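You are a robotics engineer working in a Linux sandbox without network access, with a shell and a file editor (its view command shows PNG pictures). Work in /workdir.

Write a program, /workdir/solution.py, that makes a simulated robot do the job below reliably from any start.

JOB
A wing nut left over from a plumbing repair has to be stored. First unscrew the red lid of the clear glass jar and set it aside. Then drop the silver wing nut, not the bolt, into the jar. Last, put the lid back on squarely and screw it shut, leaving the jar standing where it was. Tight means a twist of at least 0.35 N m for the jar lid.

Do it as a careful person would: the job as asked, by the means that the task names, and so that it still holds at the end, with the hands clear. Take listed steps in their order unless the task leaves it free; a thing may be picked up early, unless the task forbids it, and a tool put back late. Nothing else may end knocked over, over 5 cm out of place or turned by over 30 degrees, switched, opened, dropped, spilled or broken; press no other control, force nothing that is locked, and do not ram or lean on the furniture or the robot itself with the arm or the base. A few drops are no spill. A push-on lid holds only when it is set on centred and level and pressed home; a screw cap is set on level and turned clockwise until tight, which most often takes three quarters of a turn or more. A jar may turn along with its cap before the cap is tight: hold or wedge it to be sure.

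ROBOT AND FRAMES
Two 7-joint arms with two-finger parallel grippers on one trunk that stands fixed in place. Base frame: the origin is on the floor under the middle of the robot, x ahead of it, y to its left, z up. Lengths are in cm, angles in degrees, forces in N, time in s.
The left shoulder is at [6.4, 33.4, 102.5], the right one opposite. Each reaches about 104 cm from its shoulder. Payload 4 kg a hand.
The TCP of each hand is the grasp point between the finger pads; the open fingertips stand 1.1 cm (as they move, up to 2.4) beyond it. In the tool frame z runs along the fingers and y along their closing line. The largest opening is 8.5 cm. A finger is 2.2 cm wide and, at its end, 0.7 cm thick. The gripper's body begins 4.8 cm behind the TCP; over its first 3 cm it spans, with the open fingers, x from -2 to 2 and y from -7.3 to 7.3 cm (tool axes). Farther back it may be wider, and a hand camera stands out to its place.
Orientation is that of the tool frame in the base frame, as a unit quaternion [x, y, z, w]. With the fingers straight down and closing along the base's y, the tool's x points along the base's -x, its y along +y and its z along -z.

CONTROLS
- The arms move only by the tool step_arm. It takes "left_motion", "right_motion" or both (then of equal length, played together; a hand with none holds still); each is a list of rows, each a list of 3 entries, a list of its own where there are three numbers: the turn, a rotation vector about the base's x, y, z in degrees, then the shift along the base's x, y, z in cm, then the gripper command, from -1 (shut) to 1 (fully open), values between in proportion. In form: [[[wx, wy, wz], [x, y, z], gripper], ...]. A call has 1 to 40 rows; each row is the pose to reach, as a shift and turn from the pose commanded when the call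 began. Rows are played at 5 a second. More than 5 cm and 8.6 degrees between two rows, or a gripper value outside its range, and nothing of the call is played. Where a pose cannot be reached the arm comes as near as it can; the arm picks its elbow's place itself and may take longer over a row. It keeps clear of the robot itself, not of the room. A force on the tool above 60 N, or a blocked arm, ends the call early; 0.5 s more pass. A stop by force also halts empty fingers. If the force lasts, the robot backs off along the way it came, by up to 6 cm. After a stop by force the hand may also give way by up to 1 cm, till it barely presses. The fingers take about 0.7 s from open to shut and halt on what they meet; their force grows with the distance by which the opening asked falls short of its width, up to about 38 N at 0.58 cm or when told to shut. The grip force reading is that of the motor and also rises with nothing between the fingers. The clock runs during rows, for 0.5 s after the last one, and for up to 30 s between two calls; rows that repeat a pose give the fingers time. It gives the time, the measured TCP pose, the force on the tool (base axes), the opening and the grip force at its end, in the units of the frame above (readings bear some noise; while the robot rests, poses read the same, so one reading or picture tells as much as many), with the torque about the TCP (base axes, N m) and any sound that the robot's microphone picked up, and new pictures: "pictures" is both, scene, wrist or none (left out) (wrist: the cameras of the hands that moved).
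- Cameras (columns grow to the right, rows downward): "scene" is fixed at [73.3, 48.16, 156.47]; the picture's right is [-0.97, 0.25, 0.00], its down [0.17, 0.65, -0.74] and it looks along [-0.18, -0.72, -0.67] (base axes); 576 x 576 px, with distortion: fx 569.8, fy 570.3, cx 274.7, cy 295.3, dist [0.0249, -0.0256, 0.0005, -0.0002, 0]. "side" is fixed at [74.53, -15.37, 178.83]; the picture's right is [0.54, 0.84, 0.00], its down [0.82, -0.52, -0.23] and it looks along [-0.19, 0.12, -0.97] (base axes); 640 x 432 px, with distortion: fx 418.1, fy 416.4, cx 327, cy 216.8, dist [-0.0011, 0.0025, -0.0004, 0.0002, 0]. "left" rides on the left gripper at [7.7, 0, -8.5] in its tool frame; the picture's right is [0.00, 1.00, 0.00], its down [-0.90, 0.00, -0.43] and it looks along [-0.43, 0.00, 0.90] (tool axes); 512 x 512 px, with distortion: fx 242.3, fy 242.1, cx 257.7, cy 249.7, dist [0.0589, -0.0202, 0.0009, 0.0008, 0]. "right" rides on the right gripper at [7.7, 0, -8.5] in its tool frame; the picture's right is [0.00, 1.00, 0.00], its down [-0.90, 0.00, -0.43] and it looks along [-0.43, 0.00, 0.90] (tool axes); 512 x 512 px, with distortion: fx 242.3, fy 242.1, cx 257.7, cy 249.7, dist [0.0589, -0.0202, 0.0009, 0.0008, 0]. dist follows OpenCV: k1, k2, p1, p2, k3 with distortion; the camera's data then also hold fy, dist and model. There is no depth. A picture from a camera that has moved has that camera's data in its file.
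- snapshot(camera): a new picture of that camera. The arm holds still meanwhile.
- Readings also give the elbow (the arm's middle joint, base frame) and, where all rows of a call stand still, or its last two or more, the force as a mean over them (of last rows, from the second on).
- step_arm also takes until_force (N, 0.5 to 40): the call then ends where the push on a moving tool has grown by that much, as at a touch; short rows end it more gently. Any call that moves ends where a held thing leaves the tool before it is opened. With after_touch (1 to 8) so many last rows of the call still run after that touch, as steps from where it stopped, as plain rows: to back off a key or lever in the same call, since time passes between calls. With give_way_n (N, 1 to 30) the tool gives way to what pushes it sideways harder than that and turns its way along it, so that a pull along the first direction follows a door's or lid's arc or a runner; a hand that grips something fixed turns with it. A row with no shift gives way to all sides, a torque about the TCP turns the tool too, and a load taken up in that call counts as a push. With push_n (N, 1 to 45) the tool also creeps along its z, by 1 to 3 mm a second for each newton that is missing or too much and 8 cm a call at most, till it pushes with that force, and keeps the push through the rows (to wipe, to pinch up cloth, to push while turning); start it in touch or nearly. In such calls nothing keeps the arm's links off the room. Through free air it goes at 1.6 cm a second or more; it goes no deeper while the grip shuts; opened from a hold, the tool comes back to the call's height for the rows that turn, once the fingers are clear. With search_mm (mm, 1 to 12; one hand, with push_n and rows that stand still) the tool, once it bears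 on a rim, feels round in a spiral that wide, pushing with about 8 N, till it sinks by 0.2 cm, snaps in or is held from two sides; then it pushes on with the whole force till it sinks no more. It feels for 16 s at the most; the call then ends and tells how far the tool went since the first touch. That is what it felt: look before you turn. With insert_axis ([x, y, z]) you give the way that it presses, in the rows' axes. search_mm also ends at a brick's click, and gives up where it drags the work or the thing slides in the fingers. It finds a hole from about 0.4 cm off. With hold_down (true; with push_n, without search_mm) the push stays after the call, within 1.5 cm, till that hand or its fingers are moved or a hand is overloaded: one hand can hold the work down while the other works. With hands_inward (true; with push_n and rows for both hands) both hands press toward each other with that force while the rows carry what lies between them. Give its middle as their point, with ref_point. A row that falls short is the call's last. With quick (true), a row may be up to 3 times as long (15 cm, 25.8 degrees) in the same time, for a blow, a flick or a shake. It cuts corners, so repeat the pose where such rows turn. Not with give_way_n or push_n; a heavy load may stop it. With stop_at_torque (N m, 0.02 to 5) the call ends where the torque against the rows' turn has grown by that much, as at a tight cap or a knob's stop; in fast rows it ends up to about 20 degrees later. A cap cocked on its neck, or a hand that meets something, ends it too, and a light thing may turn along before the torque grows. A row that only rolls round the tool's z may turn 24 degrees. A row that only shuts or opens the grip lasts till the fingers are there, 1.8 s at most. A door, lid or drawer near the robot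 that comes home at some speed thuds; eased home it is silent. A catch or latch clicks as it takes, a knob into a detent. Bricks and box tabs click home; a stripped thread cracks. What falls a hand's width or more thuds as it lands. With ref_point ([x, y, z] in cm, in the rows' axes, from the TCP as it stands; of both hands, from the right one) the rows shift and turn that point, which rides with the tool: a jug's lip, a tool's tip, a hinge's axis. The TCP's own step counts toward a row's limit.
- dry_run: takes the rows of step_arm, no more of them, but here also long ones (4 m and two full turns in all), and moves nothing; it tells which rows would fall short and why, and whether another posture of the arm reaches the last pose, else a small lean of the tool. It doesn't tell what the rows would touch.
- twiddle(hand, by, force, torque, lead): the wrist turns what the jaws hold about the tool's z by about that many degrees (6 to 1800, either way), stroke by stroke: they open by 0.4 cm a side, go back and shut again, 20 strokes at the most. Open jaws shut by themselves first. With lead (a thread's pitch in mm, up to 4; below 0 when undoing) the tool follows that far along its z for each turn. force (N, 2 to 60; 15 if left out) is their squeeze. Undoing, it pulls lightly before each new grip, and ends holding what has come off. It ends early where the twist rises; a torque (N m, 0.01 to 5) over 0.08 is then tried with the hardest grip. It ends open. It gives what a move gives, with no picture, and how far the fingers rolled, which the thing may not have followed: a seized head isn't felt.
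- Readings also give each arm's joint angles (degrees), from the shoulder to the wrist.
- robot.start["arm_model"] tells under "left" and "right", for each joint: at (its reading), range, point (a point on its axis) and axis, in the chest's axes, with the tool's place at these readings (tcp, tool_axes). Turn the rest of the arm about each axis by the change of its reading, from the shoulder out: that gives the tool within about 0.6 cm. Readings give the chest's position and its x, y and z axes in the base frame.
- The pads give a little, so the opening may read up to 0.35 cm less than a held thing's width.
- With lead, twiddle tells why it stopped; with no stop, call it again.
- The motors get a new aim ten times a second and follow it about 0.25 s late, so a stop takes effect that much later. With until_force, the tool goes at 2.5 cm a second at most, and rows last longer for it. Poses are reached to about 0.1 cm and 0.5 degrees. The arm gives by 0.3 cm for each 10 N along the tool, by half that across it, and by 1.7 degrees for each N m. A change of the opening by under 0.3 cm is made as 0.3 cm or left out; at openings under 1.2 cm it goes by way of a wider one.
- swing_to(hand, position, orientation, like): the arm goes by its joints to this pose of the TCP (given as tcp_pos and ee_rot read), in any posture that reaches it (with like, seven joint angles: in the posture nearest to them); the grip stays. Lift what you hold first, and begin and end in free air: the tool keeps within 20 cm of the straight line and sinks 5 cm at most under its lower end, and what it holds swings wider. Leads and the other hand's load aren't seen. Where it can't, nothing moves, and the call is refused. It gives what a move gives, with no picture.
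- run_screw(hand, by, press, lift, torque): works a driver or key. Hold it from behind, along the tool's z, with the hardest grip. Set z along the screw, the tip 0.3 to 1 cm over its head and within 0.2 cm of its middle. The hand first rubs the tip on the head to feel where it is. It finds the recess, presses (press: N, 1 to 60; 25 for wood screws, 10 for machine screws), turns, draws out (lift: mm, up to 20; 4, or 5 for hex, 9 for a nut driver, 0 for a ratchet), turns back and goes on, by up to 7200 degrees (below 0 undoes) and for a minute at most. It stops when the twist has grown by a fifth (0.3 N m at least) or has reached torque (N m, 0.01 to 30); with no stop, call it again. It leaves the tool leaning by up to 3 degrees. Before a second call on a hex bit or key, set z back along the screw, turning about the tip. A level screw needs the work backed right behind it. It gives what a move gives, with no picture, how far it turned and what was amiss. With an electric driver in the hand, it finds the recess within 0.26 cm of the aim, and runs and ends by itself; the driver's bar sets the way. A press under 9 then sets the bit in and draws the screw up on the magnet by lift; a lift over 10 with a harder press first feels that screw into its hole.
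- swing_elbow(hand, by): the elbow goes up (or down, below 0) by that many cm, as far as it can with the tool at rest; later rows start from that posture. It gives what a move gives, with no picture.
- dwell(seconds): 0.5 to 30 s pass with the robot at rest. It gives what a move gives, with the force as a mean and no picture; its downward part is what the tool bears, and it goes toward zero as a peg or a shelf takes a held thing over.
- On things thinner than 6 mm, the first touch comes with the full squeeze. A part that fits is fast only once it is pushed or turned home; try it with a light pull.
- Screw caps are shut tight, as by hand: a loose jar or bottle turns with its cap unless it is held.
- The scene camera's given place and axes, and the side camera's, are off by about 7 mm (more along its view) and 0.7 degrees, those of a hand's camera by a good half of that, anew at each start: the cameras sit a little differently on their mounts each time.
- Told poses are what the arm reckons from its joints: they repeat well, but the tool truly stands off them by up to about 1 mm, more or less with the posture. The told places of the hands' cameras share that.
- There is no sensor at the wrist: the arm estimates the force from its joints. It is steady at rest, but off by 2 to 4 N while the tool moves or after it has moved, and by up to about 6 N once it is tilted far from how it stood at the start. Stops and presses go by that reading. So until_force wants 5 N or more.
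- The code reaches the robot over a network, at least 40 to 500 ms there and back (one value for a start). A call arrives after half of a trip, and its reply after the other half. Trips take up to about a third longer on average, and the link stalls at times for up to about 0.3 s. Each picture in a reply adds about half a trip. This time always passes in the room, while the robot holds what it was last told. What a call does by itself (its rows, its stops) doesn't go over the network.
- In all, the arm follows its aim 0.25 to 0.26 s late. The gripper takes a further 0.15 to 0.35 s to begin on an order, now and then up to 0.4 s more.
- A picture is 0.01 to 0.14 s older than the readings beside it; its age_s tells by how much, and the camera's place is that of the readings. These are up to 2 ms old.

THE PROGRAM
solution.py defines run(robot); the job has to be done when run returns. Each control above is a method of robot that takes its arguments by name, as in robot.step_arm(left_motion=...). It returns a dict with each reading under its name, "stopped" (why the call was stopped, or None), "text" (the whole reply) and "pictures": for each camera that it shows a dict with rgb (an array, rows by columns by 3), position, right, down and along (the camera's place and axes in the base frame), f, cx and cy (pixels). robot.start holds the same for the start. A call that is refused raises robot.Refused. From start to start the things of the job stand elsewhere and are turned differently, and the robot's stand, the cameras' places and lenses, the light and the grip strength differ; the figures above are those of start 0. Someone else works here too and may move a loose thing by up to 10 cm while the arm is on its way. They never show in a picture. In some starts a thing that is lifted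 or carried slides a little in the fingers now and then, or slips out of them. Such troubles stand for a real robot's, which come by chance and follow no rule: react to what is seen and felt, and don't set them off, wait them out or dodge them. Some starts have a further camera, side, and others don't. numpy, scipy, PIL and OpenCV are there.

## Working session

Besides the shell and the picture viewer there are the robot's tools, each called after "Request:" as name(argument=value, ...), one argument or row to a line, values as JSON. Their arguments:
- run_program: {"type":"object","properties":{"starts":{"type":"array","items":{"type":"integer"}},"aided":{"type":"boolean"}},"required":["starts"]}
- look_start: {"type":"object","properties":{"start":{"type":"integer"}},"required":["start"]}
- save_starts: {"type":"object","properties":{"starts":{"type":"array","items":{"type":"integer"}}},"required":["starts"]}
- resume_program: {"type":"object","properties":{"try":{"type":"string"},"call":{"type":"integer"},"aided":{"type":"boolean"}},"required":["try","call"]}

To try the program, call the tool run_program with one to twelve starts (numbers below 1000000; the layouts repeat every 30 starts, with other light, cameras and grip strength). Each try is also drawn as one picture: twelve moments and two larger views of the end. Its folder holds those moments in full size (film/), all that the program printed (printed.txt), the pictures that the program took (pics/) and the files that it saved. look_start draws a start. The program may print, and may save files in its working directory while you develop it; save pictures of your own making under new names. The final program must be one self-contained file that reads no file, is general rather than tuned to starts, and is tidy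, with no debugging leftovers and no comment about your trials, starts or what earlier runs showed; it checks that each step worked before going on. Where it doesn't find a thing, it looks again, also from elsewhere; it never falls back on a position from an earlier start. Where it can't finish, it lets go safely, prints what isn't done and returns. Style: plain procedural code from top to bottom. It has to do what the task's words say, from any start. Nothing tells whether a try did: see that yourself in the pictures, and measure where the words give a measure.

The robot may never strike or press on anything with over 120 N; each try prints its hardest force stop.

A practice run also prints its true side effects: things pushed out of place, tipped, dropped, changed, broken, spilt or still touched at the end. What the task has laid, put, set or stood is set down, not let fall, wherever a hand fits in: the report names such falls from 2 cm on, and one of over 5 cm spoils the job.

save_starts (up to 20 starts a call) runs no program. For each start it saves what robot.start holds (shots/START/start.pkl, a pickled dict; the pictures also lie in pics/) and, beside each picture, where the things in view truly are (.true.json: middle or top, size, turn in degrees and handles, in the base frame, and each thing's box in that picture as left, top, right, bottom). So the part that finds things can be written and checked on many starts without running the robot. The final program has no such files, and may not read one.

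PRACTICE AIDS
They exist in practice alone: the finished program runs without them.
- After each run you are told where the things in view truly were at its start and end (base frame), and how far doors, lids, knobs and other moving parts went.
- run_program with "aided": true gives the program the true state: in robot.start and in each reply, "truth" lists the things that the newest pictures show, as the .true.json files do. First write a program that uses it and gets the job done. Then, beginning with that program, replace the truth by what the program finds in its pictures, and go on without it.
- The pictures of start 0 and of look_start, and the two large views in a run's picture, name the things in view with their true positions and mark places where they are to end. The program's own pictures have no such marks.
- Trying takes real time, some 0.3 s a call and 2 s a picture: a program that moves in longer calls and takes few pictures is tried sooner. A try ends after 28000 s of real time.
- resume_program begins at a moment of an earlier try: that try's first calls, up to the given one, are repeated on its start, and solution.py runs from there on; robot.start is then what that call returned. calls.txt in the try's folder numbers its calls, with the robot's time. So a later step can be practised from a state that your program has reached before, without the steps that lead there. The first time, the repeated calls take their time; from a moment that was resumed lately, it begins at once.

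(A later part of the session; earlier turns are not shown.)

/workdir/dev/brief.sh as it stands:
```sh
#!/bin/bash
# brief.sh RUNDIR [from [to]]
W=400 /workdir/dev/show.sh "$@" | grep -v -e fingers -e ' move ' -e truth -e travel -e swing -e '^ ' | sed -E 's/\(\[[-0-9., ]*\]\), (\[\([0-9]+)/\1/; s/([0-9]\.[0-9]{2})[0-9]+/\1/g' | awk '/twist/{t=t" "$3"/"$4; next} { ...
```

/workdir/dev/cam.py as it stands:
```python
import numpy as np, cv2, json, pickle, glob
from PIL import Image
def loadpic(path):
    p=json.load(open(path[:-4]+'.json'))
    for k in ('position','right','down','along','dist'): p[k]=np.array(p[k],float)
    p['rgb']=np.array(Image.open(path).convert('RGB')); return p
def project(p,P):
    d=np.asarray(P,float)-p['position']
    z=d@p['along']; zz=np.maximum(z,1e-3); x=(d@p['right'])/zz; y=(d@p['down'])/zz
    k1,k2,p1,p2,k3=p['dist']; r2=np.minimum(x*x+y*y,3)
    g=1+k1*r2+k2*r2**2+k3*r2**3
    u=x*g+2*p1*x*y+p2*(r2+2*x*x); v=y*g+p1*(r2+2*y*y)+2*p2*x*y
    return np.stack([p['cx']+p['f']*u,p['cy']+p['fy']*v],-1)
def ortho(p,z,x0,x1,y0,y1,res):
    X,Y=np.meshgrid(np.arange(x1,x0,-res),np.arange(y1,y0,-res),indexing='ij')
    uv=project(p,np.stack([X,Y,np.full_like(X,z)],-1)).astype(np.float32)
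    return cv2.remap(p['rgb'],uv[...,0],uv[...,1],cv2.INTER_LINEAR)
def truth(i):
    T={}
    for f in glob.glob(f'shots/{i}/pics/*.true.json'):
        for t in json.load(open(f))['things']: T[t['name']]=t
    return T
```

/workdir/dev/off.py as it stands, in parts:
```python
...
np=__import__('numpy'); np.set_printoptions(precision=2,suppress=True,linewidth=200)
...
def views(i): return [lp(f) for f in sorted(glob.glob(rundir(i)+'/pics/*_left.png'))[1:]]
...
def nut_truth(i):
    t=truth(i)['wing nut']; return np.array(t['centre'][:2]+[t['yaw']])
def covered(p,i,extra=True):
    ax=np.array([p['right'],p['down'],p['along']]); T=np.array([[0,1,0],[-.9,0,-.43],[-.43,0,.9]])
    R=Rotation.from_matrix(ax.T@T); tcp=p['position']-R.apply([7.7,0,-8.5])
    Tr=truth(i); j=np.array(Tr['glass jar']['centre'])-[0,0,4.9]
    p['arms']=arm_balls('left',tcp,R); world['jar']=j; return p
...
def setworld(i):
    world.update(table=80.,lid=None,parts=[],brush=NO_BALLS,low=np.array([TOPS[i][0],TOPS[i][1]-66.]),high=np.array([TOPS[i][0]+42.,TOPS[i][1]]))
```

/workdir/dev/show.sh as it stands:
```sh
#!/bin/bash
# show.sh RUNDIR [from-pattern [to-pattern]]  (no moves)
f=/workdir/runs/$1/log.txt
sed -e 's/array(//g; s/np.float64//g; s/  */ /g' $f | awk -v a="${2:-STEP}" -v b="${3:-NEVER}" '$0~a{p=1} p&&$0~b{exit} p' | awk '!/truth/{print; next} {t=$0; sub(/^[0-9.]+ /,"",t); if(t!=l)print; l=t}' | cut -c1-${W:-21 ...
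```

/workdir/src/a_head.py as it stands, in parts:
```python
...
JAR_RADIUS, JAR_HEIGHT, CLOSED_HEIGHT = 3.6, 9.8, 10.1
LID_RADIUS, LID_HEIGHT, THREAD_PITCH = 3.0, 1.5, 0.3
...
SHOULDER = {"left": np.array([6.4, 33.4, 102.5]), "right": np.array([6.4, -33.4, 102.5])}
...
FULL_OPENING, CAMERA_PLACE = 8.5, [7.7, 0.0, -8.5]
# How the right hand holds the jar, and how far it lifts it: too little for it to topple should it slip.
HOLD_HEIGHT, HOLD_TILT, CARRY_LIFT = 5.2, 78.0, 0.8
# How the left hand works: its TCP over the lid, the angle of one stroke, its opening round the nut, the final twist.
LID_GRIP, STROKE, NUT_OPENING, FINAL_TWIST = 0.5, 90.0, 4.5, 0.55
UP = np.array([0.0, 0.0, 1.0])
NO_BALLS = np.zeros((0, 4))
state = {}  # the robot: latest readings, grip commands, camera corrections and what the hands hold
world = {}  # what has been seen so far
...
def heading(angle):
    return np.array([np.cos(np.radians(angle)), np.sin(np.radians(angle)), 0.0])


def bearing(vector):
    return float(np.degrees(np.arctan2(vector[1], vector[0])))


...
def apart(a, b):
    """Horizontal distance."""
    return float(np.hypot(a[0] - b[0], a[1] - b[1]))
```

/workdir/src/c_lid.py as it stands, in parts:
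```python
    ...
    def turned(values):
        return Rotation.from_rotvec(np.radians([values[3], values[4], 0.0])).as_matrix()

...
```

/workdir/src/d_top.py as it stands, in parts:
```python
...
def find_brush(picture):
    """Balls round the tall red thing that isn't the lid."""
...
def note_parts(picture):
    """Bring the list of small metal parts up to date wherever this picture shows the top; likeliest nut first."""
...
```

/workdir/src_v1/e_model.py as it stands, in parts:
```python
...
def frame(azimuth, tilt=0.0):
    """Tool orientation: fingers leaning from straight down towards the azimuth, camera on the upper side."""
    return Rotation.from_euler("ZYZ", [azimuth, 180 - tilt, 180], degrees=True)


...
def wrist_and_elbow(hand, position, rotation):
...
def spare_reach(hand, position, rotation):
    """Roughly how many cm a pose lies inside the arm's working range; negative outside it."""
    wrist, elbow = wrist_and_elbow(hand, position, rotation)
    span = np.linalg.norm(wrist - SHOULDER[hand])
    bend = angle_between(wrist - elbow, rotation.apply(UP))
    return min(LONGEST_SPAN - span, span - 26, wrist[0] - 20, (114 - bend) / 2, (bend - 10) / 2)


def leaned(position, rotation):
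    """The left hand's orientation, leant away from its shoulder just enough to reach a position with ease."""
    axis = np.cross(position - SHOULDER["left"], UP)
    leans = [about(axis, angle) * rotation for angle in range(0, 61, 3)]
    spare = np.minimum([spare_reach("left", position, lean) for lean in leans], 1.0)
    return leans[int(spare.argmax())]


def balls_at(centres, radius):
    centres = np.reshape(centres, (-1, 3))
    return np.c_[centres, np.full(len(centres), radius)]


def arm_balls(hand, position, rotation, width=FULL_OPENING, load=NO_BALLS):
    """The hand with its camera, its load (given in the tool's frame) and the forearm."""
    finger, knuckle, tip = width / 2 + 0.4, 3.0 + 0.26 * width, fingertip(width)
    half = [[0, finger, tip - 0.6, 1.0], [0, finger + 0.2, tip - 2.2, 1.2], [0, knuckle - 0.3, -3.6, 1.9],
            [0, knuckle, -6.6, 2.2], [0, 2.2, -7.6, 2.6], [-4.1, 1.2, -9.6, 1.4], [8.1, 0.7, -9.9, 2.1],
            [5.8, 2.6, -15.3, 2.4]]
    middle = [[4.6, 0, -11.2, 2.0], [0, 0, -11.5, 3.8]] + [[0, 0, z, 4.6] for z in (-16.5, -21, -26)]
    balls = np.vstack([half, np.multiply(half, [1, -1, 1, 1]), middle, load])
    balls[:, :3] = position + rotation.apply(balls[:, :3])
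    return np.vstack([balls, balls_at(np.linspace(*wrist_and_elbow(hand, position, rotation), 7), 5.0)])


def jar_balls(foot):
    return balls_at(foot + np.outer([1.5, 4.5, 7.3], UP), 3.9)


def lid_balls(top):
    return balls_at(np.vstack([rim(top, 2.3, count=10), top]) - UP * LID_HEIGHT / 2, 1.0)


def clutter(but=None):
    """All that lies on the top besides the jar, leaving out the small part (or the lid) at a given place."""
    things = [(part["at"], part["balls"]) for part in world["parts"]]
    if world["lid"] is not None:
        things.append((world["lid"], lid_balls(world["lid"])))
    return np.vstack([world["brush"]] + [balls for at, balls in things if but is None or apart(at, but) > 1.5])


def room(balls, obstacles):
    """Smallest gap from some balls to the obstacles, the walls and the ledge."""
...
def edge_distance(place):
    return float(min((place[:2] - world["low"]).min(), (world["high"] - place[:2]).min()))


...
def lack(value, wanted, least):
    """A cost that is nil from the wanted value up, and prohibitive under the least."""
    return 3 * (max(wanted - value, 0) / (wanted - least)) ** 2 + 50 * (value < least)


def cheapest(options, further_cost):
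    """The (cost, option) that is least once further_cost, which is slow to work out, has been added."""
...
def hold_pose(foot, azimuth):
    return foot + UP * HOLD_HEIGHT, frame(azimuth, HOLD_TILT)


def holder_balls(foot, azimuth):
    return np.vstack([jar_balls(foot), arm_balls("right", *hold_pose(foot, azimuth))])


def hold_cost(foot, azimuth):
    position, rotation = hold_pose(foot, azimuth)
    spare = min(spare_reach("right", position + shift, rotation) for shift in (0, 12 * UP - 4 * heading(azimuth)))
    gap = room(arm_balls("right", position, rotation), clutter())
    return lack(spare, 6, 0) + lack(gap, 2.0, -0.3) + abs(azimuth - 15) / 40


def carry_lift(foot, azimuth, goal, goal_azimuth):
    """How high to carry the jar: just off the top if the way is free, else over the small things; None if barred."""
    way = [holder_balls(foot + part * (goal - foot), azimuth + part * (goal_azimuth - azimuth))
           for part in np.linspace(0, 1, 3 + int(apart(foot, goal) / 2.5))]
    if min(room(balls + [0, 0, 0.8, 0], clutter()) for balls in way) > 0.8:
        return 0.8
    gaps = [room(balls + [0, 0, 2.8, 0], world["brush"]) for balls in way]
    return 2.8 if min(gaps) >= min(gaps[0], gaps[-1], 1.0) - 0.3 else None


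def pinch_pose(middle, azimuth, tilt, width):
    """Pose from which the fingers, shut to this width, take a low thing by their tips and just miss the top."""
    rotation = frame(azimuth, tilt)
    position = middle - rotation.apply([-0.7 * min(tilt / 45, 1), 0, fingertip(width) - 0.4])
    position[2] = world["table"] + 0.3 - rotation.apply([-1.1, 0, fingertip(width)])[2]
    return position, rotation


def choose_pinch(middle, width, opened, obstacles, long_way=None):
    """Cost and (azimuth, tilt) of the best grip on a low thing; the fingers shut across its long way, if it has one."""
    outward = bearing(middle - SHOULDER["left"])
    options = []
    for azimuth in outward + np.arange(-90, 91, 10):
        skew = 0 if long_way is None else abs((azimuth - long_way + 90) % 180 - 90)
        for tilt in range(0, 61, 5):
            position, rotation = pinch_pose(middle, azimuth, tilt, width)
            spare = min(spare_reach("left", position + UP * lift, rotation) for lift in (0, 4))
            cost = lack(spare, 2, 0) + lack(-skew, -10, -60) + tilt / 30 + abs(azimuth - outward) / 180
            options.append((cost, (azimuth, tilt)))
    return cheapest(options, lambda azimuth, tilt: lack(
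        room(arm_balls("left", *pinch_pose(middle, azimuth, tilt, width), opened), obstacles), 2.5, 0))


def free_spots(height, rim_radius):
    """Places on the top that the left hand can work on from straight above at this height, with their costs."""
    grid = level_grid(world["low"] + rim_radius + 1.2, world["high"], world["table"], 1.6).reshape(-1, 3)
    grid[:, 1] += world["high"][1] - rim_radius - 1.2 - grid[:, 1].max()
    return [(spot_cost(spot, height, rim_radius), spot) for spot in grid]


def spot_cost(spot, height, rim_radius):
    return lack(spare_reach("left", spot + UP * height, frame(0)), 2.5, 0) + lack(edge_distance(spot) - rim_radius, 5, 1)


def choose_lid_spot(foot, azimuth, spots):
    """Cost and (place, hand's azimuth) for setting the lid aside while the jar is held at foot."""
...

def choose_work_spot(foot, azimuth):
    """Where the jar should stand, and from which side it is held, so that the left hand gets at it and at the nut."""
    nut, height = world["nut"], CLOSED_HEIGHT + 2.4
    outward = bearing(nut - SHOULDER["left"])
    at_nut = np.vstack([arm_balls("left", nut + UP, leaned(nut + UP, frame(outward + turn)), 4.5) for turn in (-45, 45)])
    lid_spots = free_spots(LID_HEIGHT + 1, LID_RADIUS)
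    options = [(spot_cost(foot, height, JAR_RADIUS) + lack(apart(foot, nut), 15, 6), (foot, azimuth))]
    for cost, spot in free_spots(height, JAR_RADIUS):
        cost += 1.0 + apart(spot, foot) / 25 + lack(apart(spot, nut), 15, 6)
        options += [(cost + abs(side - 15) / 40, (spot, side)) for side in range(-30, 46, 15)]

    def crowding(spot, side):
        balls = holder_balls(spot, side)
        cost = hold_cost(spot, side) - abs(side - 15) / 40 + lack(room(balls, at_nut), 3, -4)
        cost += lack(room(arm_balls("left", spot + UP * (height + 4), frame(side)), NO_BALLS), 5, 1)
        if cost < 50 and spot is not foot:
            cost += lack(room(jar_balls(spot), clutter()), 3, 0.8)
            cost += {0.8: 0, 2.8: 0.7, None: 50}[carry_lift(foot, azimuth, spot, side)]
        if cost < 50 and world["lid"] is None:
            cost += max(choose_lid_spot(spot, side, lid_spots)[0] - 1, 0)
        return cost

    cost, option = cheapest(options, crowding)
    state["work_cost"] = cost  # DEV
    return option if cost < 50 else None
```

View /workdir/runs/016_start19/film.png

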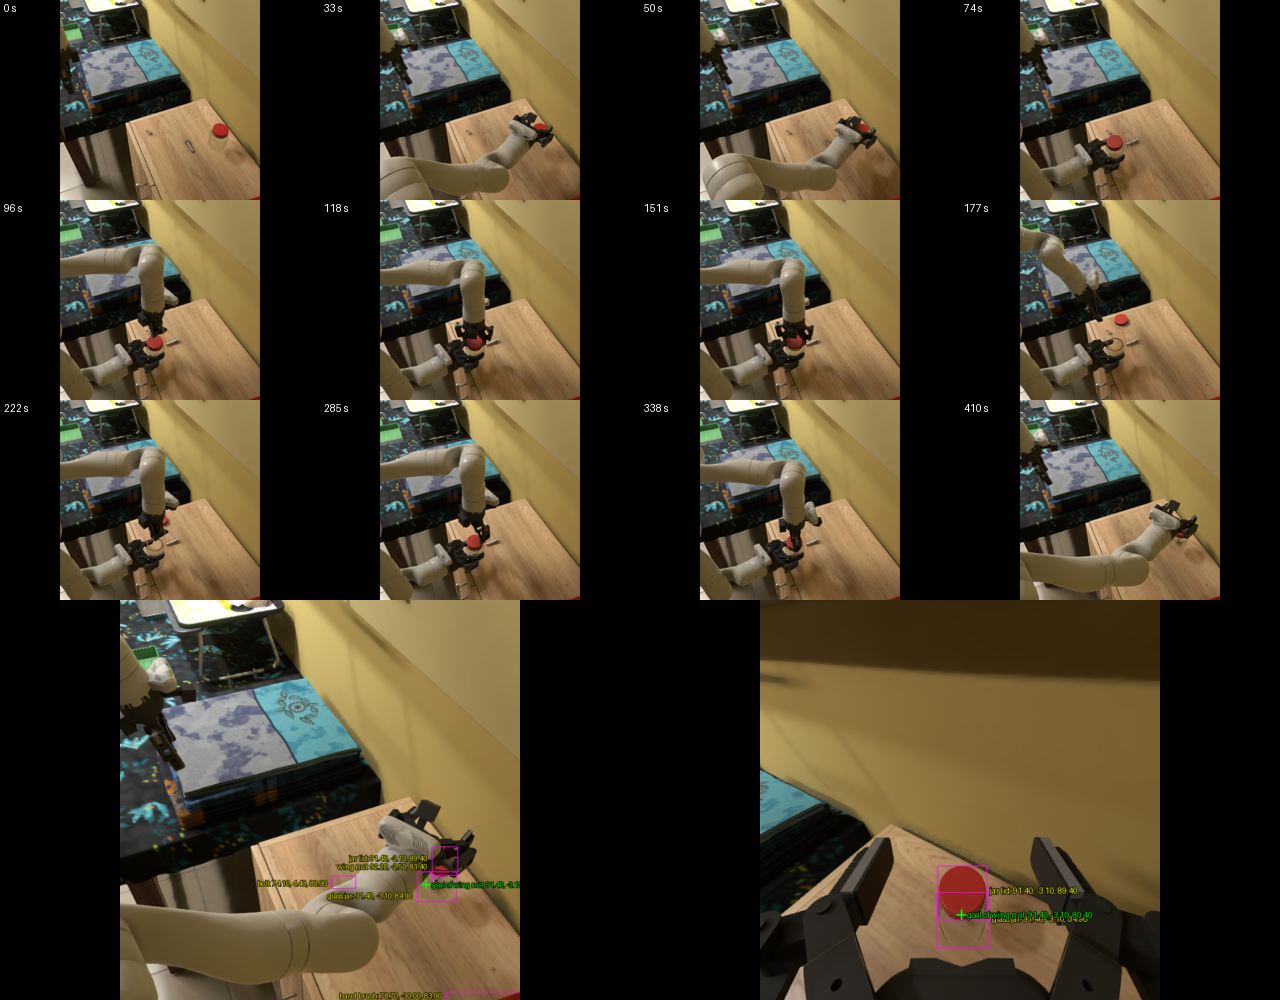

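```bash
cd /workdir; python3 - <<'E'
import re
p='src/e_model.py'; s=open(p).read()
s=s.replace('''def arm_balls(hand, position, rotation, width=FULL_OPENING, load=NO_BALLS):''','''def arm_balls(hand, position, rotation, width=FULL_OPENING, load=NO_BALLS, elbow=None):''')
s=s.replace('''    return np.vstack([balls, balls_at(np.linspace(*wrist_and_elbow(hand, position, rotation), 7), 5.0)])
''','''    wrist, likely_elbow = wrist_and_elbow(hand, position, rotation)
    return np.vstack([balls, np.linspace([*wrist, 5.0], [*(likely_elbow if elbow is None else elbow), 6.5], 7)])
''')
s=s.replace('''    return lack(spare, 6, 0) + lack(gap, 2.0, -0.3) + abs(azimuth - 15) / 40
''','''    return lack(spare, 6, 0) + lack(gap, 2.0, -0.3)
''')
a=s.index('def carry_lift'); b=s.index('def pinch_pose')
s=s[:a]+'''def choose_way(foot, azimuth, goal, goal_azimuth):
    """Cost and the (place, azimuth) by way of which the jar is carried round whatever lies before its goal."""
    obstacles, across = clutter(), heading(bearing(goal - foot) + 90)
    options = []
    for part in (0.5, 0.25, 0.75):
        for offset in range(-18, 19, 3):
            via, side = foot + part * (goal - foot) + offset * across, azimuth + part * (goal_azimuth - azimuth)
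            cost = lack(edge_distance(via) - JAR_RADIUS, 4, 1) + lack(spare_reach("right", *hold_pose(via, side)), 3, 0)
            options.append((cost + (apart(foot, via) + apart(via, goal) - apart(foot, goal)) / 15, (via, side)))

    def crowding(via, side):
        stops = [[*foot, azimuth], [*via, side], [*goal, goal_azimuth]]
        steps = np.vstack([np.linspace(*leg, 2 + int(apart(*leg) / 2.5)) for leg in (stops[:2], stops[1:])])
        gaps = [room(holder_balls(step[:3] + UP * CARRY_LIFT, step[3]), obstacles) for step in steps]
        return lack(min(gaps) - min(gaps[0], gaps[-1], 2.0), 0, -1.5)

    return cheapest(options, crowding)


'''+s[b:]
s=s.replace('''def choose_pinch(middle, width, opened, obstacles, long_way=None):
    """Cost and (azimuth, tilt) of the best grip on a low thing; the fingers shut across its long way, if it has one."""
''','''def choose_pinch(middle, width, opened, obstacles, long_way=None, failed=()):
    """Cost and (azimuth, tilt) of the best grip on a low thing, across its long way and unlike grips that failed."""
''')
s=s.replace('''        for tilt in range(0, 61, 5):
            position, rotation = pinch_pose(middle, azimuth, tilt, width)
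            spare = min(spare_reach("left", position + UP * lift, rotation) for lift in (0, 4))
            cost = lack(spare, 2, 0) + lack(-skew, -10, -60) + tilt / 30 + abs(azimuth - outward) / 180
            options.append((cost, (azimuth, tilt)))
''','''        cost = lack(-skew, -10, -60) + abs(azimuth - outward) / 180 + sum(abs(azimuth - old) < 15 for old in failed) / 2
        for tilt in range(0, 61, 5):
            position, rotation = pinch_pose(middle, azimuth, tilt, width)
            spare = min(spare_reach("left", position + UP * lift, rotation) for lift in (0, 4))
            options.append((cost + lack(spare, 2, 0) + tilt / 30, (azimuth, tilt)))
''')
a=s.index('def choose_work_spot')
s=s[:a]+'''def choose_work_spot(foot, azimuth, target, keep_clear):
    """Where the jar is to stand, and from which side it is held, for the left hand to get at it and at a target."""
    height = CLOSED_HEIGHT + 2.4
    lid_spots = free_spots(LID_HEIGHT + 1, LID_RADIUS)
    options = [(spot_cost(foot, height, JAR_RADIUS) + lack(apart(foot, target), 15, 6), (foot, azimuth))]
    for cost, spot in free_spots(height, JAR_RADIUS):
        cost += 1.0 + apart(spot, foot) / 25 + lack(apart(spot, target), 15, 6)
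        options += [(cost + abs(side - HOLD_SIDE) / 40, (spot, side)) for side in range(-30, 46, 15)]

    def crowding(spot, side):
        cost = hold_cost(spot, side) + lack(room(holder_balls(spot, side), keep_clear), 7, 0)
        cost += lack(room(arm_balls("left", spot + UP * (height + 4), frame(side)), NO_BALLS), 5, 1)
        if spot is not foot:
            cost += lack(room(jar_balls(spot), clutter()), 3, 0.8)
        if cost < 50 and not world["open"]:
            cost += max(choose_lid_spot(spot, side, lid_spots)[0] - 1, 0)
        if cost < 50 and spot is not foot:
            cost += choose_way(foot, azimuth, spot, side)[0]
        return cost

    cost, option = cheapest(options, crowding)
    state["work_cost"] = cost  # DEV
    return option if cost < 50 else None


def room_for_nut():
    """The core of the space that the left hand will need over the nut, whichever way that is turned."""
    position, outward = world["nut"] + UP, bearing(world["nut"] - SHOULDER["left"])
    hands = [arm_balls("left", position, leaned(position, frame(outward + turn)), NUT_OPENING) for turn in (-45, 45)]
    return np.vstack(hands) - [0, 0, 0, 4]


'''
open(p,'w').write(s)
p='src/a_head.py'; s=open(p).read()
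s=s.replace("HOLD_HEIGHT, HOLD_TILT, CARRY_LIFT = 5.2, 78.0, 0.8","HOLD_HEIGHT, HOLD_TILT, HOLD_SIDE, CARRY_LIFT = 5.2, 78.0, 15.0, 0.8")
open(p,'w').write(s)
E
cat > dev/t4.py <<'E'
exec(open('dev/off.py').read())
import copy
W={}
for i in range(20):
    setworld(i); world['open']=False; n=nut_truth(i); V=[covered(p,i) for p in views(i)]
    world['brush']=np.vstack([find_brush(p) for p in V[:2]])
    for p in V[:2]: note_parts(p)
    world['nut']=world['parts'][0]['at']; foot=world['jar']; t=time.time()
    c,az=min((hold_cost(foot,a)+abs(a-15)/40,a) for a in range(-60,61,5))
    w=choose_work_spot(foot,az,world['nut'],room_for_nut()); t=time.time()-t
    if w is None: print(i,'NO SPOT'); continue
    l=choose_lid_spot(*w,free_spots(2.5,LID_RADIUS))
    pc,pi=choose_pinch(world['nut'],1.2,4.5,np.vstack([clutter(world['nut']),holder_balls(*w),lid_balls(l[1][0]+1.5*UP)]),n[2])
    wc,way=choose_way(foot,az,*w) if w[0] is not foot else (0,(foot,az))
    print(i,'jar',foot[:2],f'az {az} c{c:.1f} ->',w[0][:2].round(1),w[1],f"c{state['work_cost']:.1f} via",way[0][:2].round(0),f'c{wc:.1f}','lid',l[1][0][:2].round(1),l[1][1],f'c{l[0]:.1f} nut',n[:2],f'c{pc:.1f} az {pi[0]:.0f} t{pi[1]} skew {(pi[0]-n[2]+90)%180-90:.0f} {t:.1f}s',flush=True)
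    W[i]=(copy.deepcopy(world),w,l[1],n)
pickle.dump(W,open('/tmp/W.pkl','wb'))
E
python3 dev/t4.py; nproc
```

```text
0 jar [ 85.2 -13.6] az 15 c0.0 -> [65.4  0.4] 15 c6.3 via [84. -5.] c0.2 lid [64.8 12.2] 40 c3.4 nut [ 69.1 -12.9] c1.0 az -16 t20 skew -3 7.5s
1 jar [ 86.1 -18. ] az 15 c0.0 -> [65.4 11.6] 15 c5.0 via [68. -8.] c0.4 lid [66.4 -2.2] -40 c1.1 nut [78.4  5.5] c1.4 az 19 t20 skew -28 2.0s
2 jar [67.5 -6.2] az 15 c0.0 -> [65.4  2.2] 15 c2.6 via [67. -4.] c0.0 lid [72.8 12.4] 20 c1.3 nut [63.9 16.5] c0.5 az 64 t0 skew -15 0.2s
3 jar [79.  -3.9] az 15 c0.0 -> [58.6 -8.6] 0 c2.6 via [68. -3.] c0.1 lid [67.6  1.6] 0 c0.3 nut [56.1  6. ] c0.3 az 31 t0 skew -10 4.2s
4 jar [ 61.2 -17.4] az -15 c0.8 -> [63.6  5.4] 15 c5.7 via [ 80. -14.] c3.4 lid [66.2 15.6] 40 c1.2 nut [63.  -9.7] c0.9 az 3 t5 skew -20 36.4s
5 jar [ 85.5 -13.9] az 15 c0.0 -> [63.8 -2.8] 15 c10.0 via [75. -8.] c0.0 lid [72.8 12.2] 20 c4.0 nut [67.4  6.9] c0.5 az 56 t0 skew -9 1.4s
6 jar [68.7  6.1] az 15 c0.0 -> [68.7  6.1] 15 c0.9 via [69.  6.] c0.0 lid [71. 19.] 40 c0.5 nut [83.  20.9] c3.3 az 21 t20 skew -43 0.1s
7 jar [72.8  2.4] az 15 c0.0 -> [65.4 11.6] 15 c2.9 via [69.  7.] c0.0 lid [66.4 -2.2] -40 c1.1 nut [77.7 12.4] c0.6 az 3 t10 skew -21 0.9s
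8 NO SPOT
9 jar [ 78.8 -12.6] az 15 c0.0 -> [63.6 -1. ] 15 c1.8 via [71. -7.] c0.0 lid [71.  10.8] 0 c0.4 nut [86.5  0.4] c1.2 az -22 t35 skew -4 0.1s
10 jar [ 69.6 -13.9] az 15 c0.0 -> [67. 10.] 0 c2.6 via [68. -2.] c0.0 lid [66.4 -2.2] -80 c1.2 nut [87.   0.5] c1.2 az -22 t35 skew -8 0.5s
11 jar [ 92.2 -20.1] az -25 c1.0 -> [65.4 16.6] 15 c5.6 via [ 67. -11.] c1.3 lid [64.8 -3.6] 0 c1.5 nut [72.6  5.2] c0.6 az 27 t10 skew -11 8.2s
12 jar [57.3 -5.2] az 5 c0.9 -> [57.3 -5.2] 5 c0.7 via [57. -5.] c0.0 lid [57.6 11.2] 0 c0.4 nut [70.7 10.1] c0.8 az -60 t15 skew 15 0.2s
13 jar [ 96.2 -13.3] az 15 c0.1 -> [65.4  0.6] 15 c8.0 via [ 78. -12.] c0.1 lid [74.4 18.8] 0 c5.1 nut [67.8 13.9] c0.4 az 42 t0 skew -14 4.3s
14 jar [ 95.6 -15. ] az 10 c0.1 -> [65.4  2.2] 15 c6.3 via [80. -6.] c0.0 lid [63.2 18.8] 0 c3.5 nut [70.9 12.6] c0.4 az -78 t0 skew 14 1.5s
15 jar [74.8  1.8] az 15 c0.0 -> [63.6  0.4] 15 c1.5 via [69.  1.] c0.0 lid [71.  10.6] 20 c0.5 nut [58.4 14.9] c0.3 az 40 t0 skew -11 0.1s
16 jar [84.2 -5.9] az 15 c0.0 -> [63.6 -1. ] 15 c1.9 via [74. -3.] c0.0 lid [63.  15.6] 0 c0.5 nut [74.9  6.5] c0.4 az -41 t10 skew 8 0.1s
17 jar [ 63.9 -24.4] az -20 c0.9 -> [65.4 11.6] 15 c7.1 via [65.  3.] c1.6 lid [66.4  1. ] -60 c3.2 nut [71.3 -5.4] c2.2 az 9 t20 skew -39 12.0s
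18 jar [ 81.  -16.4] az 5 c0.2 -> [67.   5.4] 15 c2.1 via [74. -6.] c0.0 lid [72.8 15.6] 20 c0.7 nut [89.2 12. ] c4.7 az -24 t35 skew 46 0.1s
19 jar [91.2 -3.2] az 25 c0.2 -> [65.4  0.6] 15 c6.6 via [ 83. -14.] c0.8 lid [74.4 17.2] 0 c3.2 nut [66.9 12.8] c0.3 az -38 t0 skew 15 5.7s
2
```

```bash
cd /workdir; cat > /tmp/a.py <<'E'
exec(open('dev/off.py').read())
for i in (8,4):
    setworld(i); world['open']=False; n=nut_truth(i); V=[covered(p,i) for p in views(i)]
    world['brush']=np.vstack([find_brush(p) for p in V[:2]])
    for p in V[:2]: note_parts(p)
    world['nut']=world['parts'][0]['at']; foot=world['jar']
    print(i,foot,[(p['at'],round(p['promise'],2),round(p['length'],1)) for p in world['parts']],world['brush'].min(0),world['brush'].max(0))
    c,az=min((hold_cost(foot,a)+abs(a-15)/40,a) for a in range(-60,61,5))
    if i==4:
        print(choose_way(foot,az,np.array([63.6,5.4,80]),15)); continue
    K=room_for_nut(); ls=free_spots(2.5,3)
    for cost,spot in free_spots(12.5,3.6):
        if cost<50:
            for side in (0,15,30):
                print(spot,side,round(cost,1),round(lack(apart(spot,world['nut']),15,6),1),round(hold_cost(spot,side),1),round(room(holder_balls(spot,side),K),1),round(room(jar_balls(spot),clutter()),1),choose_lid_spot(spot,side,ls)[0],choose_way(foot,az,spot,side))
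E
python3 /tmp/a.py | cut -c1-200 | head -60; bash dev/brief.sh 015_start8 | head -12
```

```text
8 [ 71.9 -15.7  80. ] [(array([74.35, -5.9 , 80.9 ]), np.float64(0.84), 3.1), (array([79.75,  5.8 , 80.9 ]), np.float64(0.15), 6.2)] [ 70.  -36.   82.    1.3] [ 95.2 -32.4  86.8   1.3]
[68.8  3.6 80. ] 0 5.6 0.6 0.0 3.5 5.4 3.70284612197681 (np.float64(56.48643386007728), (array([88.12, -3.2 , 80.  ]), 7.5))
[68.8  3.6 80. ] 15 5.6 0.6 0.0 3.5 5.4 3.70284612197681 (np.float64(56.48643386007728), (array([88.12, -3.2 , 80.  ]), 15.0))
[68.8  3.6 80. ] 30 5.6 0.6 0.0 3.0 5.4 3.70284612197681 (np.float64(56.48643386007728), (array([88.12, -3.2 , 80.  ]), 22.5))
[68.8  5.2 80. ] 0 4.3 0.2 0.0 4.7 5.6 5.502846121976811 (np.float64(54.954895462419785), (array([88.93, -7.83, 80.  ]), 11.25))
[68.8  5.2 80. ] 15 4.3 0.2 0.0 4.2 5.6 5.502846121976811 (np.float64(54.954895462419785), (array([88.93, -7.83, 80.  ]), 15.0))
[68.8  5.2 80. ] 30 4.3 0.2 0.0 3.6 5.6 5.502846121976811 (np.float64(54.954895462419785), (array([88.93, -7.83, 80.  ]), 18.75))
[68.8  6.8 80. ] 0 3.4 0.0 0.0 5.6 5.6 50 (np.float64(54.904065702264155), (array([88.96, -7.62, 80.  ]), 11.25))
[68.8  6.8 80. ] 15 3.4 0.0 0.0 5.2 5.6 50 (np.float64(54.904065702264155), (array([88.96, -7.62, 80.  ]), 15.0))
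[68.8  6.8 80. ] 30 3.4 0.0 0.0 4.3 5.6 50 (np.float64(54.904065702264155), (array([88.96, -7.62, 80.  ]), 18.75))
[68.8  8.4 80. ] 0 2.9 0.0 0.0 6.8 5.3 9.51902426825882 (np.float64(54.57906942081989), (array([86.  , -7.76, 80.  ]), 11.25))
[68.8  8.4 80. ] 15 2.9 0.0 0.0 6.3 5.3 10.488870292941183 (np.float64(54.57906942081989), (array([86.  , -7.76, 80.  ]), 15.0))
[68.8  8.4 80. ] 30 2.9 0.0 0.0 5.2 5.3 50 (np.float64(54.57906942081989), (array([86.  , -7.76, 80.  ]), 18.75))
[68.8 10.  80. ] 0 2.7 0.0 0.0 7.5 5.1 7.071536345519757 (np.float64(58.01072644510833), (array([86.02, -7.48, 80.  ]), 11.25))
[68.8 10.  80. ] 15 2.7 0.0 0.0 7.6 5.1 8.164914106190839 (np.float64(58.01072644510833), (array([86.02, -7.48, 80.  ]), 15.0))
[68.8 10.  80. ] 30 2.7 0.0 0.0 6.3 5.1 10.460617861895871 (np.float64(58.01072644510833), (array([86.02, -7.48, 80.  ]), 18.75))
[68.8 11.6 80. ] 0 2.7 0.0 0.0 7.1 5.0 5.470492500556144 (np.float64(56.14731214225346), (array([83.05, -7.52, 80.  ]), 11.25))
[68.8 11.6 80. ] 15 2.7 0.0 0.0 8.8 5.0 6.062948504057777 (np.float64(56.14731214225346), (array([83.05, -7.52, 80.  ]), 15.0))
[68.8 11.6 80. ] 30 2.7 0.0 0.0 7.5 5.0 8.187572973870962 (np.float64(56.14731214225346), (array([83.05, -7.52, 80.  ]), 18.75))
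[68.8 13.2 80. ] 0 2.7 0.0 0.0 6.9 5.3 3.938690293660532 (np.float64(58.83457518998479), (array([83.06, -7.2 , 80.  ]), 11.25))
[68.8 13.2 80. ] 15 2.7 0.0 0.0 8.8 5.3 4.182142744541006 (np.float64(58.83457518998479), (array([83.06, -7.2 , 80.  ]), 15.0))
[68.8 13.2 80. ] 30 2.7 0.0 0.0 8.6 5.3 6.586529128907351 (np.float64(58.83457518998479), (array([83.06, -7.2 , 80.  ]), 18.75))
[70.4  8.4 80. ] 0 2.9 0.0 0.0 6.3 3.8 9.606858107489211 (np.float64(56.615017872586826), (array([86.5 , -8.74, 80.  ]), 11.25))
[70.4  8.4 80. ] 15 2.9 0.0 0.0 5.4 3.8 50 (np.float64(56.615017872586826), (array([86.5 , -8.74, 80.  ]), 15.0))
[70.4  8.4 80. ] 30 2.9 0.0 0.0 4.2 3.8 50 (np.float64(56.615017872586826), (array([86.5 , -8.74, 80.  ]), 18.75))
[70.4 10.  80. ] 0 2.0 0.0 0.0 7.3 3.5 7.333813219464304 (np.float64(57.06863497510557), (array([83.5 , -8.58, 80.  ]), 11.25))
[70.4 10.  80. ] 15 2.0 0.0 0.0 6.6 3.5 9.786467466053674 (np.float64(57.06863497510557), (array([83.5 , -8.58, 80.  ]), 15.0))
[70.4 10.  80. ] 30 2.0 0.0 0.0 5.2 3.5 11.223535167480414 (np.float64(57.06863497510557), (array([83.5 , -8.58, 80.  ]), 18.75))
[70.4 11.6 80. ] 0 1.4 0.0 0.0 6.9 3.5 5.732769374500693 (np.float64(59.549415008777764), (array([83.51, -8.22, 80.  ]), 11.25))
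[70.4 11.6 80. ] 15 1.4 0.0 0.0 7.9 3.5 7.502241578971705 (np.float64(59.549415008777764), (array([83.51, -8.22, 80.  ]), 15.0))
[70.4 11.6 80. ] 30 1.4 0.0 0.0 6.3 3.5 8.950490279455506 (np.float64(59.549415008777764), (array([83.51, -8.22, 80.  ]), 18.75))
[70.4 13.2 80. ] 0 2.8 0.0 0.0 6.6 3.7 4.255986917442126 (np.float64(62.413537706985096), (array([83.51, -7.85, 80.  ]), 11.25))
[70.4 13.2 80. ] 15 2.8 0.0 0.0 8.7 3.7 5.4002759768386435 (np.float64(62.413537706985096), (array([83.51, -7.85, 80.  ]), 15.0))
[70.4 13.2 80. ] 30 2.8 0.0 0.0 7.6 3.7 7.3494464344918935 (np.float64(62.413537706985096), (array([83.51, -7.85, 80.  ]), 18.75))
[72.  11.6 80. ] 0 3.7 0.0 0.0 6.8 1.9 6.202959236470506 (np.float64(61.321765569362206), (array([68.93, -8.86, 80.  ]), 11.25))
[72.  11.6 80. ] 15 3.7 0.0 0.0 7.3 1.9 7.783519157459354 (np.float64(61.321765569362206), (array([68.93, -8.86, 80.  ]), 15.0))
[72.  11.6 80. ] 30 3.7 0.0 0.0 5.4 1.9 10.44324360453248 (np.float64(61.321765569362206), (array([68.93, -8.86, 80.  ]), 18.75))
[72.  13.2 80. ] 0 4.5 0.0 0.0 6.5 2.2 4.5182637913866746 (np.float64(60.80662049401092), (array([68.93, -8.46, 80.  ]), 11.25))
[72.  13.2 80. ] 15 4.5 0.0 0.0 8.4 2.2 6.1824753124957414 (np.float64(60.80662049401092), (array([68.93, -8.46, 80.  ]), 15.0))
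[72.  13.2 80. ] 30 4.5 0.0 0.0 6.8 2.2 8.170198716507572 (np.float64(60.80662049401092), (array([68.93, -8.46, 80.  ]), 18.75))
4 [ 61.2 -17.4  80. ] [(array([63.15, -9.6 , 80.9 ]), np.float64(0.6), 3.2), (array([75.6, 18.9, 80.9]), np.float64(0.1), 6.8)] [ 61.2 -31.   82.    1.3] [ 86.4 -27.4  86.8   1.3]
(np.float64(3.3566110952475503), (array([ 79.7 , -13.58,  80.  ]), -7.5))
0.0 STEP find the jar and the nut
12.7 survey jar [ 71.63 -15.65 79.93] top [ 63.38 -48.15] [105.38 17.85] parts [([74.3, -6. ]), 0.89), ([79.9, 5.7]), 0.1)]
12.7 STEP take hold of the jar
26.9 take_jar side 15 0.0
30.0 see_jar right [ 71.86 -16.02 79.93] [(72, 72)])
38.1 calibrate right [ 71.97 -15.78 89.96] ([ 0.11, 0.23, -0.08, 0. , -0. , 0.14, -0.15, -0.13, 0.29,
41.5 see_jar right [ 72.1 -15.72 79.86] [(54, 57)])
46.2 close_on_jar [ 72.23 -15.68 79.86] [ 72.12 -15.72 85.07] [(48, 48)])
49.2 work spot ([68.17, 13.05, 79.85]), 15) 8.06
49.2 bring_jar [68.18 13.05 79.86] 15 2.8
61.2 close_on_jar [68.39 13.14 79.86] [68.23 13.08 85.05] [(48, 48)])
64.1 STEP unscrew the lid
```

```bash
cd /workdir; python3 - <<'E'
p='src/e_model.py'; s=open(p).read()
a=s.index('def choose_way'); b=s.index('def pinch_pose')
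s=s[:a]+'''def choose_way(foot, azimuth, goal, goal_azimuth):
    """Cost and (halfway place, azimuth there, lift) for carrying the jar round what is in the way, or else over it."""
    ends = [holder_balls(foot, azimuth), holder_balls(goal, goal_azimuth)]
    options = []
    for part in (0.5, 0.25, 0.75):
        for offset in range(-18, 19, 3):
            via = foot + part * (goal - foot) + offset * heading(bearing(goal - foot) + 90)
            side = azimuth + part * (goal_azimuth - azimuth)
            cost = lack(edge_distance(via) - JAR_RADIUS, 3, 1) + lack(spare_reach("right", *hold_pose(via, side)), 3, 0)
            cost += (apart(foot, via) + apart(via, goal) - apart(foot, goal)) / 15
            options += [(cost, (via, side, LOW_LIFT)), (cost + 6, (via, side, HIGH_LIFT))]

    def crowding(via, side, lift):
        obstacles = (clutter() if lift == LOW_LIFT else world["brush"]) - [0, 0, lift, 0]
        way = np.vstack([np.vstack(np.linspace(end, holder_balls(via, side), 10)) for end in ends])
        return lack(room(way, obstacles) - min(room(np.vstack(ends), obstacles), 1.8), 0, -1.3)

    return cheapest(options, crowding)


'''+s[b:]
open(p,'w').write(s)
p='src/a_head.py'; s=open(p).read()
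s=s.replace('''# How the right hand holds the jar, and how far it lifts it: too little for it to topple should it slip.
HOLD_HEIGHT, HOLD_TILT, HOLD_SIDE, CARRY_LIFT = 5.2, 78.0, 15.0, 0.8
''','''# How the right hand holds the jar, and how high it carries it: just off the top, or clear of the small parts.
HOLD_HEIGHT, HOLD_TILT, HOLD_SIDE, LOW_LIFT, HIGH_LIFT = 5.2, 78.0, 15.0, 0.8, 2.8
''')
open(p,'w').write(s)
E
sed -i 's/way\[0\]\[:2\].round(0),f/way[0][:2].round(0),way[2:],f/' dev/t4.py; python3 dev/t4.py
```

```text
0 jar [ 85.2 -13.6] az 15 c0.0 -> [65.4  0.4] 15 c6.3 via [84. -5.] (0.8,) c0.2 lid [64.8 12.2] 40 c3.4 nut [ 69.1 -12.9] c1.0 az -16 t20 skew -3 3.8s
1 jar [ 86.1 -18. ] az 15 c0.0 -> [65.4 11.6] 15 c4.8 via [66.  1.] (0.8,) c0.2 lid [66.4 -2.2] -40 c1.1 nut [78.4  5.5] c1.4 az 19 t20 skew -28 1.3s
2 jar [67.5 -6.2] az 15 c0.0 -> [65.4  2.2] 15 c2.6 via [67. -4.] (0.8,) c0.0 lid [72.8 12.4] 20 c1.3 nut [63.9 16.5] c0.5 az 64 t0 skew -15 0.2s
3 jar [79.  -3.9] az 15 c0.0 -> [58.6 -8.6] 0 c2.6 via [74. -5.] (0.8,) c0.0 lid [67.6  1.6] 0 c0.3 nut [56.1  6. ] c0.3 az 31 t0 skew -10 3.5s
4 jar [ 61.2 -17.4] az -15 c0.8 -> [63.6  5.4] 15 c5.5 via [ 80. -14.] (0.8,) c3.2 lid [66.2 15.6] 40 c1.2 nut [63.  -9.7] c0.9 az 3 t5 skew -20 21.4s
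5 jar [ 85.5 -13.9] az 15 c0.0 -> [63.8 -2.8] 15 c10.0 via [75. -8.] (0.8,) c0.0 lid [72.8 12.2] 20 c4.0 nut [67.4  6.9] c0.5 az 56 t0 skew -9 0.8s
6 jar [68.7  6.1] az 15 c0.0 -> [68.7  6.1] 15 c0.9 via [69.  6.] () c0.0 lid [71. 19.] 40 c0.5 nut [83.  20.9] c3.3 az 21 t20 skew -43 0.1s
7 jar [72.8  2.4] az 15 c0.0 -> [65.4 11.6] 15 c2.9 via [69.  7.] (0.8,) c0.0 lid [66.4 -2.2] -40 c1.1 nut [77.7 12.4] c0.6 az 3 t10 skew -21 0.9s
8 jar [ 71.9 -15.7] az 15 c0.0 -> [68.8 13.2] 15 c14.1 via [71. -8.] (2.8,) c6.0 lid [69.8  2.6] -60 c4.2 nut [74.6 -6. ] c2.7 az -0 t20 skew -49 1.7s
9 jar [ 78.8 -12.6] az 15 c0.0 -> [63.6 -1. ] 15 c1.8 via [71. -7.] (0.8,) c0.0 lid [71.  10.8] 0 c0.4 nut [86.5  0.4] c1.2 az -22 t35 skew -4 0.1s
10 jar [ 69.6 -13.9] az 15 c0.0 -> [67. 10.] 0 c2.6 via [68. -2.] (0.8,) c0.0 lid [66.4 -2.2] -80 c1.2 nut [87.   0.5] c1.2 az -22 t35 skew -8 0.5s
11 jar [ 92.2 -20.1] az -25 c1.0 -> [65.4 15. ] 15 c5.1 via [65.  1.] (0.8,) c0.6 lid [64.8 -3.6] 0 c1.4 nut [72.6  5.2] c1.1 az 17 t10 skew -21 2.5s
12 jar [57.3 -5.2] az 5 c0.9 -> [57.3 -5.2] 5 c0.7 via [57. -5.] () c0.0 lid [57.6 11.2] 0 c0.4 nut [70.7 10.1] c0.8 az -60 t15 skew 15 0.2s
13 jar [ 96.2 -13.3] az 15 c0.1 -> [65.4  0.6] 15 c8.0 via [ 78. -12.] (0.8,) c0.1 lid [74.4 18.8] 0 c5.1 nut [67.8 13.9] c0.4 az 42 t0 skew -14 2.5s
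14 jar [ 95.6 -15. ] az 10 c0.1 -> [65.4  2.2] 15 c6.3 via [80. -6.] (0.8,) c0.0 lid [63.2 18.8] 0 c3.5 nut [70.9 12.6] c0.4 az -78 t0 skew 14 1.1s
15 jar [74.8  1.8] az 15 c0.0 -> [63.6  0.4] 15 c1.5 via [69.  1.] (0.8,) c0.0 lid [71.  10.6] 20 c0.5 nut [58.4 14.9] c0.3 az 40 t0 skew -11 0.1s
16 jar [84.2 -5.9] az 15 c0.0 -> [63.6 -1. ] 15 c1.9 via [74. -3.] (0.8,) c0.0 lid [63.  15.6] 0 c0.5 nut [74.9  6.5] c0.4 az -41 t10 skew 8 0.1s
17 jar [ 63.9 -24.4] az -20 c0.9 -> [65.4 11.6] 15 c6.2 via [65.  3.] (0.8,) c0.7 lid [66.4  1. ] -60 c3.2 nut [71.3 -5.4] c2.2 az 9 t20 skew -39 6.0s
18 jar [ 81.  -16.4] az 5 c0.2 -> [67.   5.4] 15 c2.1 via [74. -6.] (0.8,) c0.0 lid [72.8 15.6] 20 c0.7 nut [89.2 12. ] c4.7 az -24 t35 skew 46 0.1s
19 jar [91.2 -3.2] az 25 c0.2 -> [65.4  0.6] 15 c6.4 via [ 83. -14.] (0.8,) c0.7 lid [74.4 17.2] 0 c3.2 nut [66.9 12.8] c0.3 az -38 t0 skew 15 2.9s
```

```bash
cd /workdir; cat > dev/t9.py <<'E'
exec(open('dev/off.py').read())
import copy
W=pickle.load(open('/tmp/W.pkl','rb')); rng=np.random.default_rng(int(sys.argv[1]))
tot=np.zeros(6,int)
for i in range(20):
  for k in range(5):
    w0,(foot,side),(ls,_),n=W[i]; world.clear(); world.update(copy.deepcopy(w0)); world.update(jar=foot,lid=ls+1.5*UP,open=True)
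    while True:
        d=rng.uniform(5,10)*heading(rng.uniform(0,360)); p=world['nut']+d
        if edge_distance(p)>2 and apart(p,foot)>4.8 and apart(p,ls)>4.5 and all(apart(p,q['middle'])>4 for q in world['parts'][1:2]): break
    part=world['parts'][0]; part['at']=part['at']+d; part['balls']=part['balls']+[*d,0]; world['nut']=p; lw=rng.uniform(0,180)
    A=choose_pinch(p,1.2,4.5,np.vstack([clutter(p),holder_balls(foot,side)]),lw)[0]
    tot[0]+=1
    if A<50: tot[1]+=1; continue
    rest=arm_balls('right',np.array([60,-28,112.]),frame(0,78))
    B=choose_pinch(p,1.2,4.5,np.vstack([clutter(p),jar_balls(foot),rest]),lw)[0]
    c0,g=choose_pinch(p,1.2,4.5,clutter(p),lw); C=99; t=time.time(); sp=None
    if c0<50:
        sp=choose_work_spot(foot,side,p,arm_balls('left',*pinch_pose(p,*g,1.2),4.5))
        if sp: C=choose_pinch(p,1.2,4.5,np.vstack([clutter(p),holder_balls(*sp)]),lw)[0]
    tot[2]+=B<50; tot[3]+=C<50; tot[4]+=min(B,C)<50; tot[5]+=c0<50
    print(i,p[:2].round(0),'jar',foot[:2].round(0),'lid',ls[:2].round(0),f'lw {lw:.0f} free {c0:.1f} B {B:.1f} C {C:.1f}',sp and sp[0][:2].round(0),f'{time.time()-t:.0f}s',flush=True)
print('n, A ok, B, C, B|C, free',tot)
E
(python3 dev/t9.py 1 > /tmp/o1 &  python3 dev/t9.py 2 > /tmp/o2; wait); cat /tmp/o1 /tmp/o2
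```

```text
0 [66. -6.] jar [65.  0.] lid [65. 12.] lw 142 free 0.2 B 55.1 C 0.8 [65.  4.] 0s
0 [ 63. -11.] jar [65.  0.] lid [65. 12.] lw 24 free 0.6 B 0.6 C 2.7 [65.  4.] 0s
4 [63. -1.] jar [64.  5.] lid [66. 16.] lw 138 free 0.0 B 3.1 C 0.1 [60.  9.] 0s
6 [89. 24.] jar [69.  6.] lid [71. 19.] lw 46 free 56.4 B 56.4 C 99.0 None 0s
11 [66.  6.] jar [65. 15.] lid [65. -4.] lw 23 free 0.2 B 1.1 C 0.9 [64. 18.] 0s
n, A ok, B, C, B|C, free [100  95   3   4   4   4]
0 [67. -7.] jar [65.  0.] lid [65. 12.] lw 147 free 0.3 B 55.2 C 0.9 [65.  4.] 0s
2 [66.  7.] jar [65.  2.] lid [73. 12.] lw 2 free 0.1 B 59.3 C 0.3 [64. -4.] 1s
10 [95. -3.] jar [67. 10.] lid [66. -2.] lw 64 free inf B inf C 99.0 None 0s
16 [68.  1.] jar [64. -1.] lid [63. 16.] lw 116 free 0.3 B 60.4 C 0.6 [60. -7.] 1s
18 [97. 17.] jar [67.  5.] lid [73. 16.] lw 97 free 59.7 B 59.7 C 99.0 None 0s
19 [67.  7.] jar [65.  1.] lid [74. 17.] lw 4 free 0.1 B 55.7 C 0.3 [64. -4.] 1s
19 [61.  5.] jar [65.  1.] lid [74. 17.] lw 17 free 0.2 B 2.9 C 0.6 [64. 18.] 0s
n, A ok, B, C, B|C, free [100  93   1   5   5   5]
```

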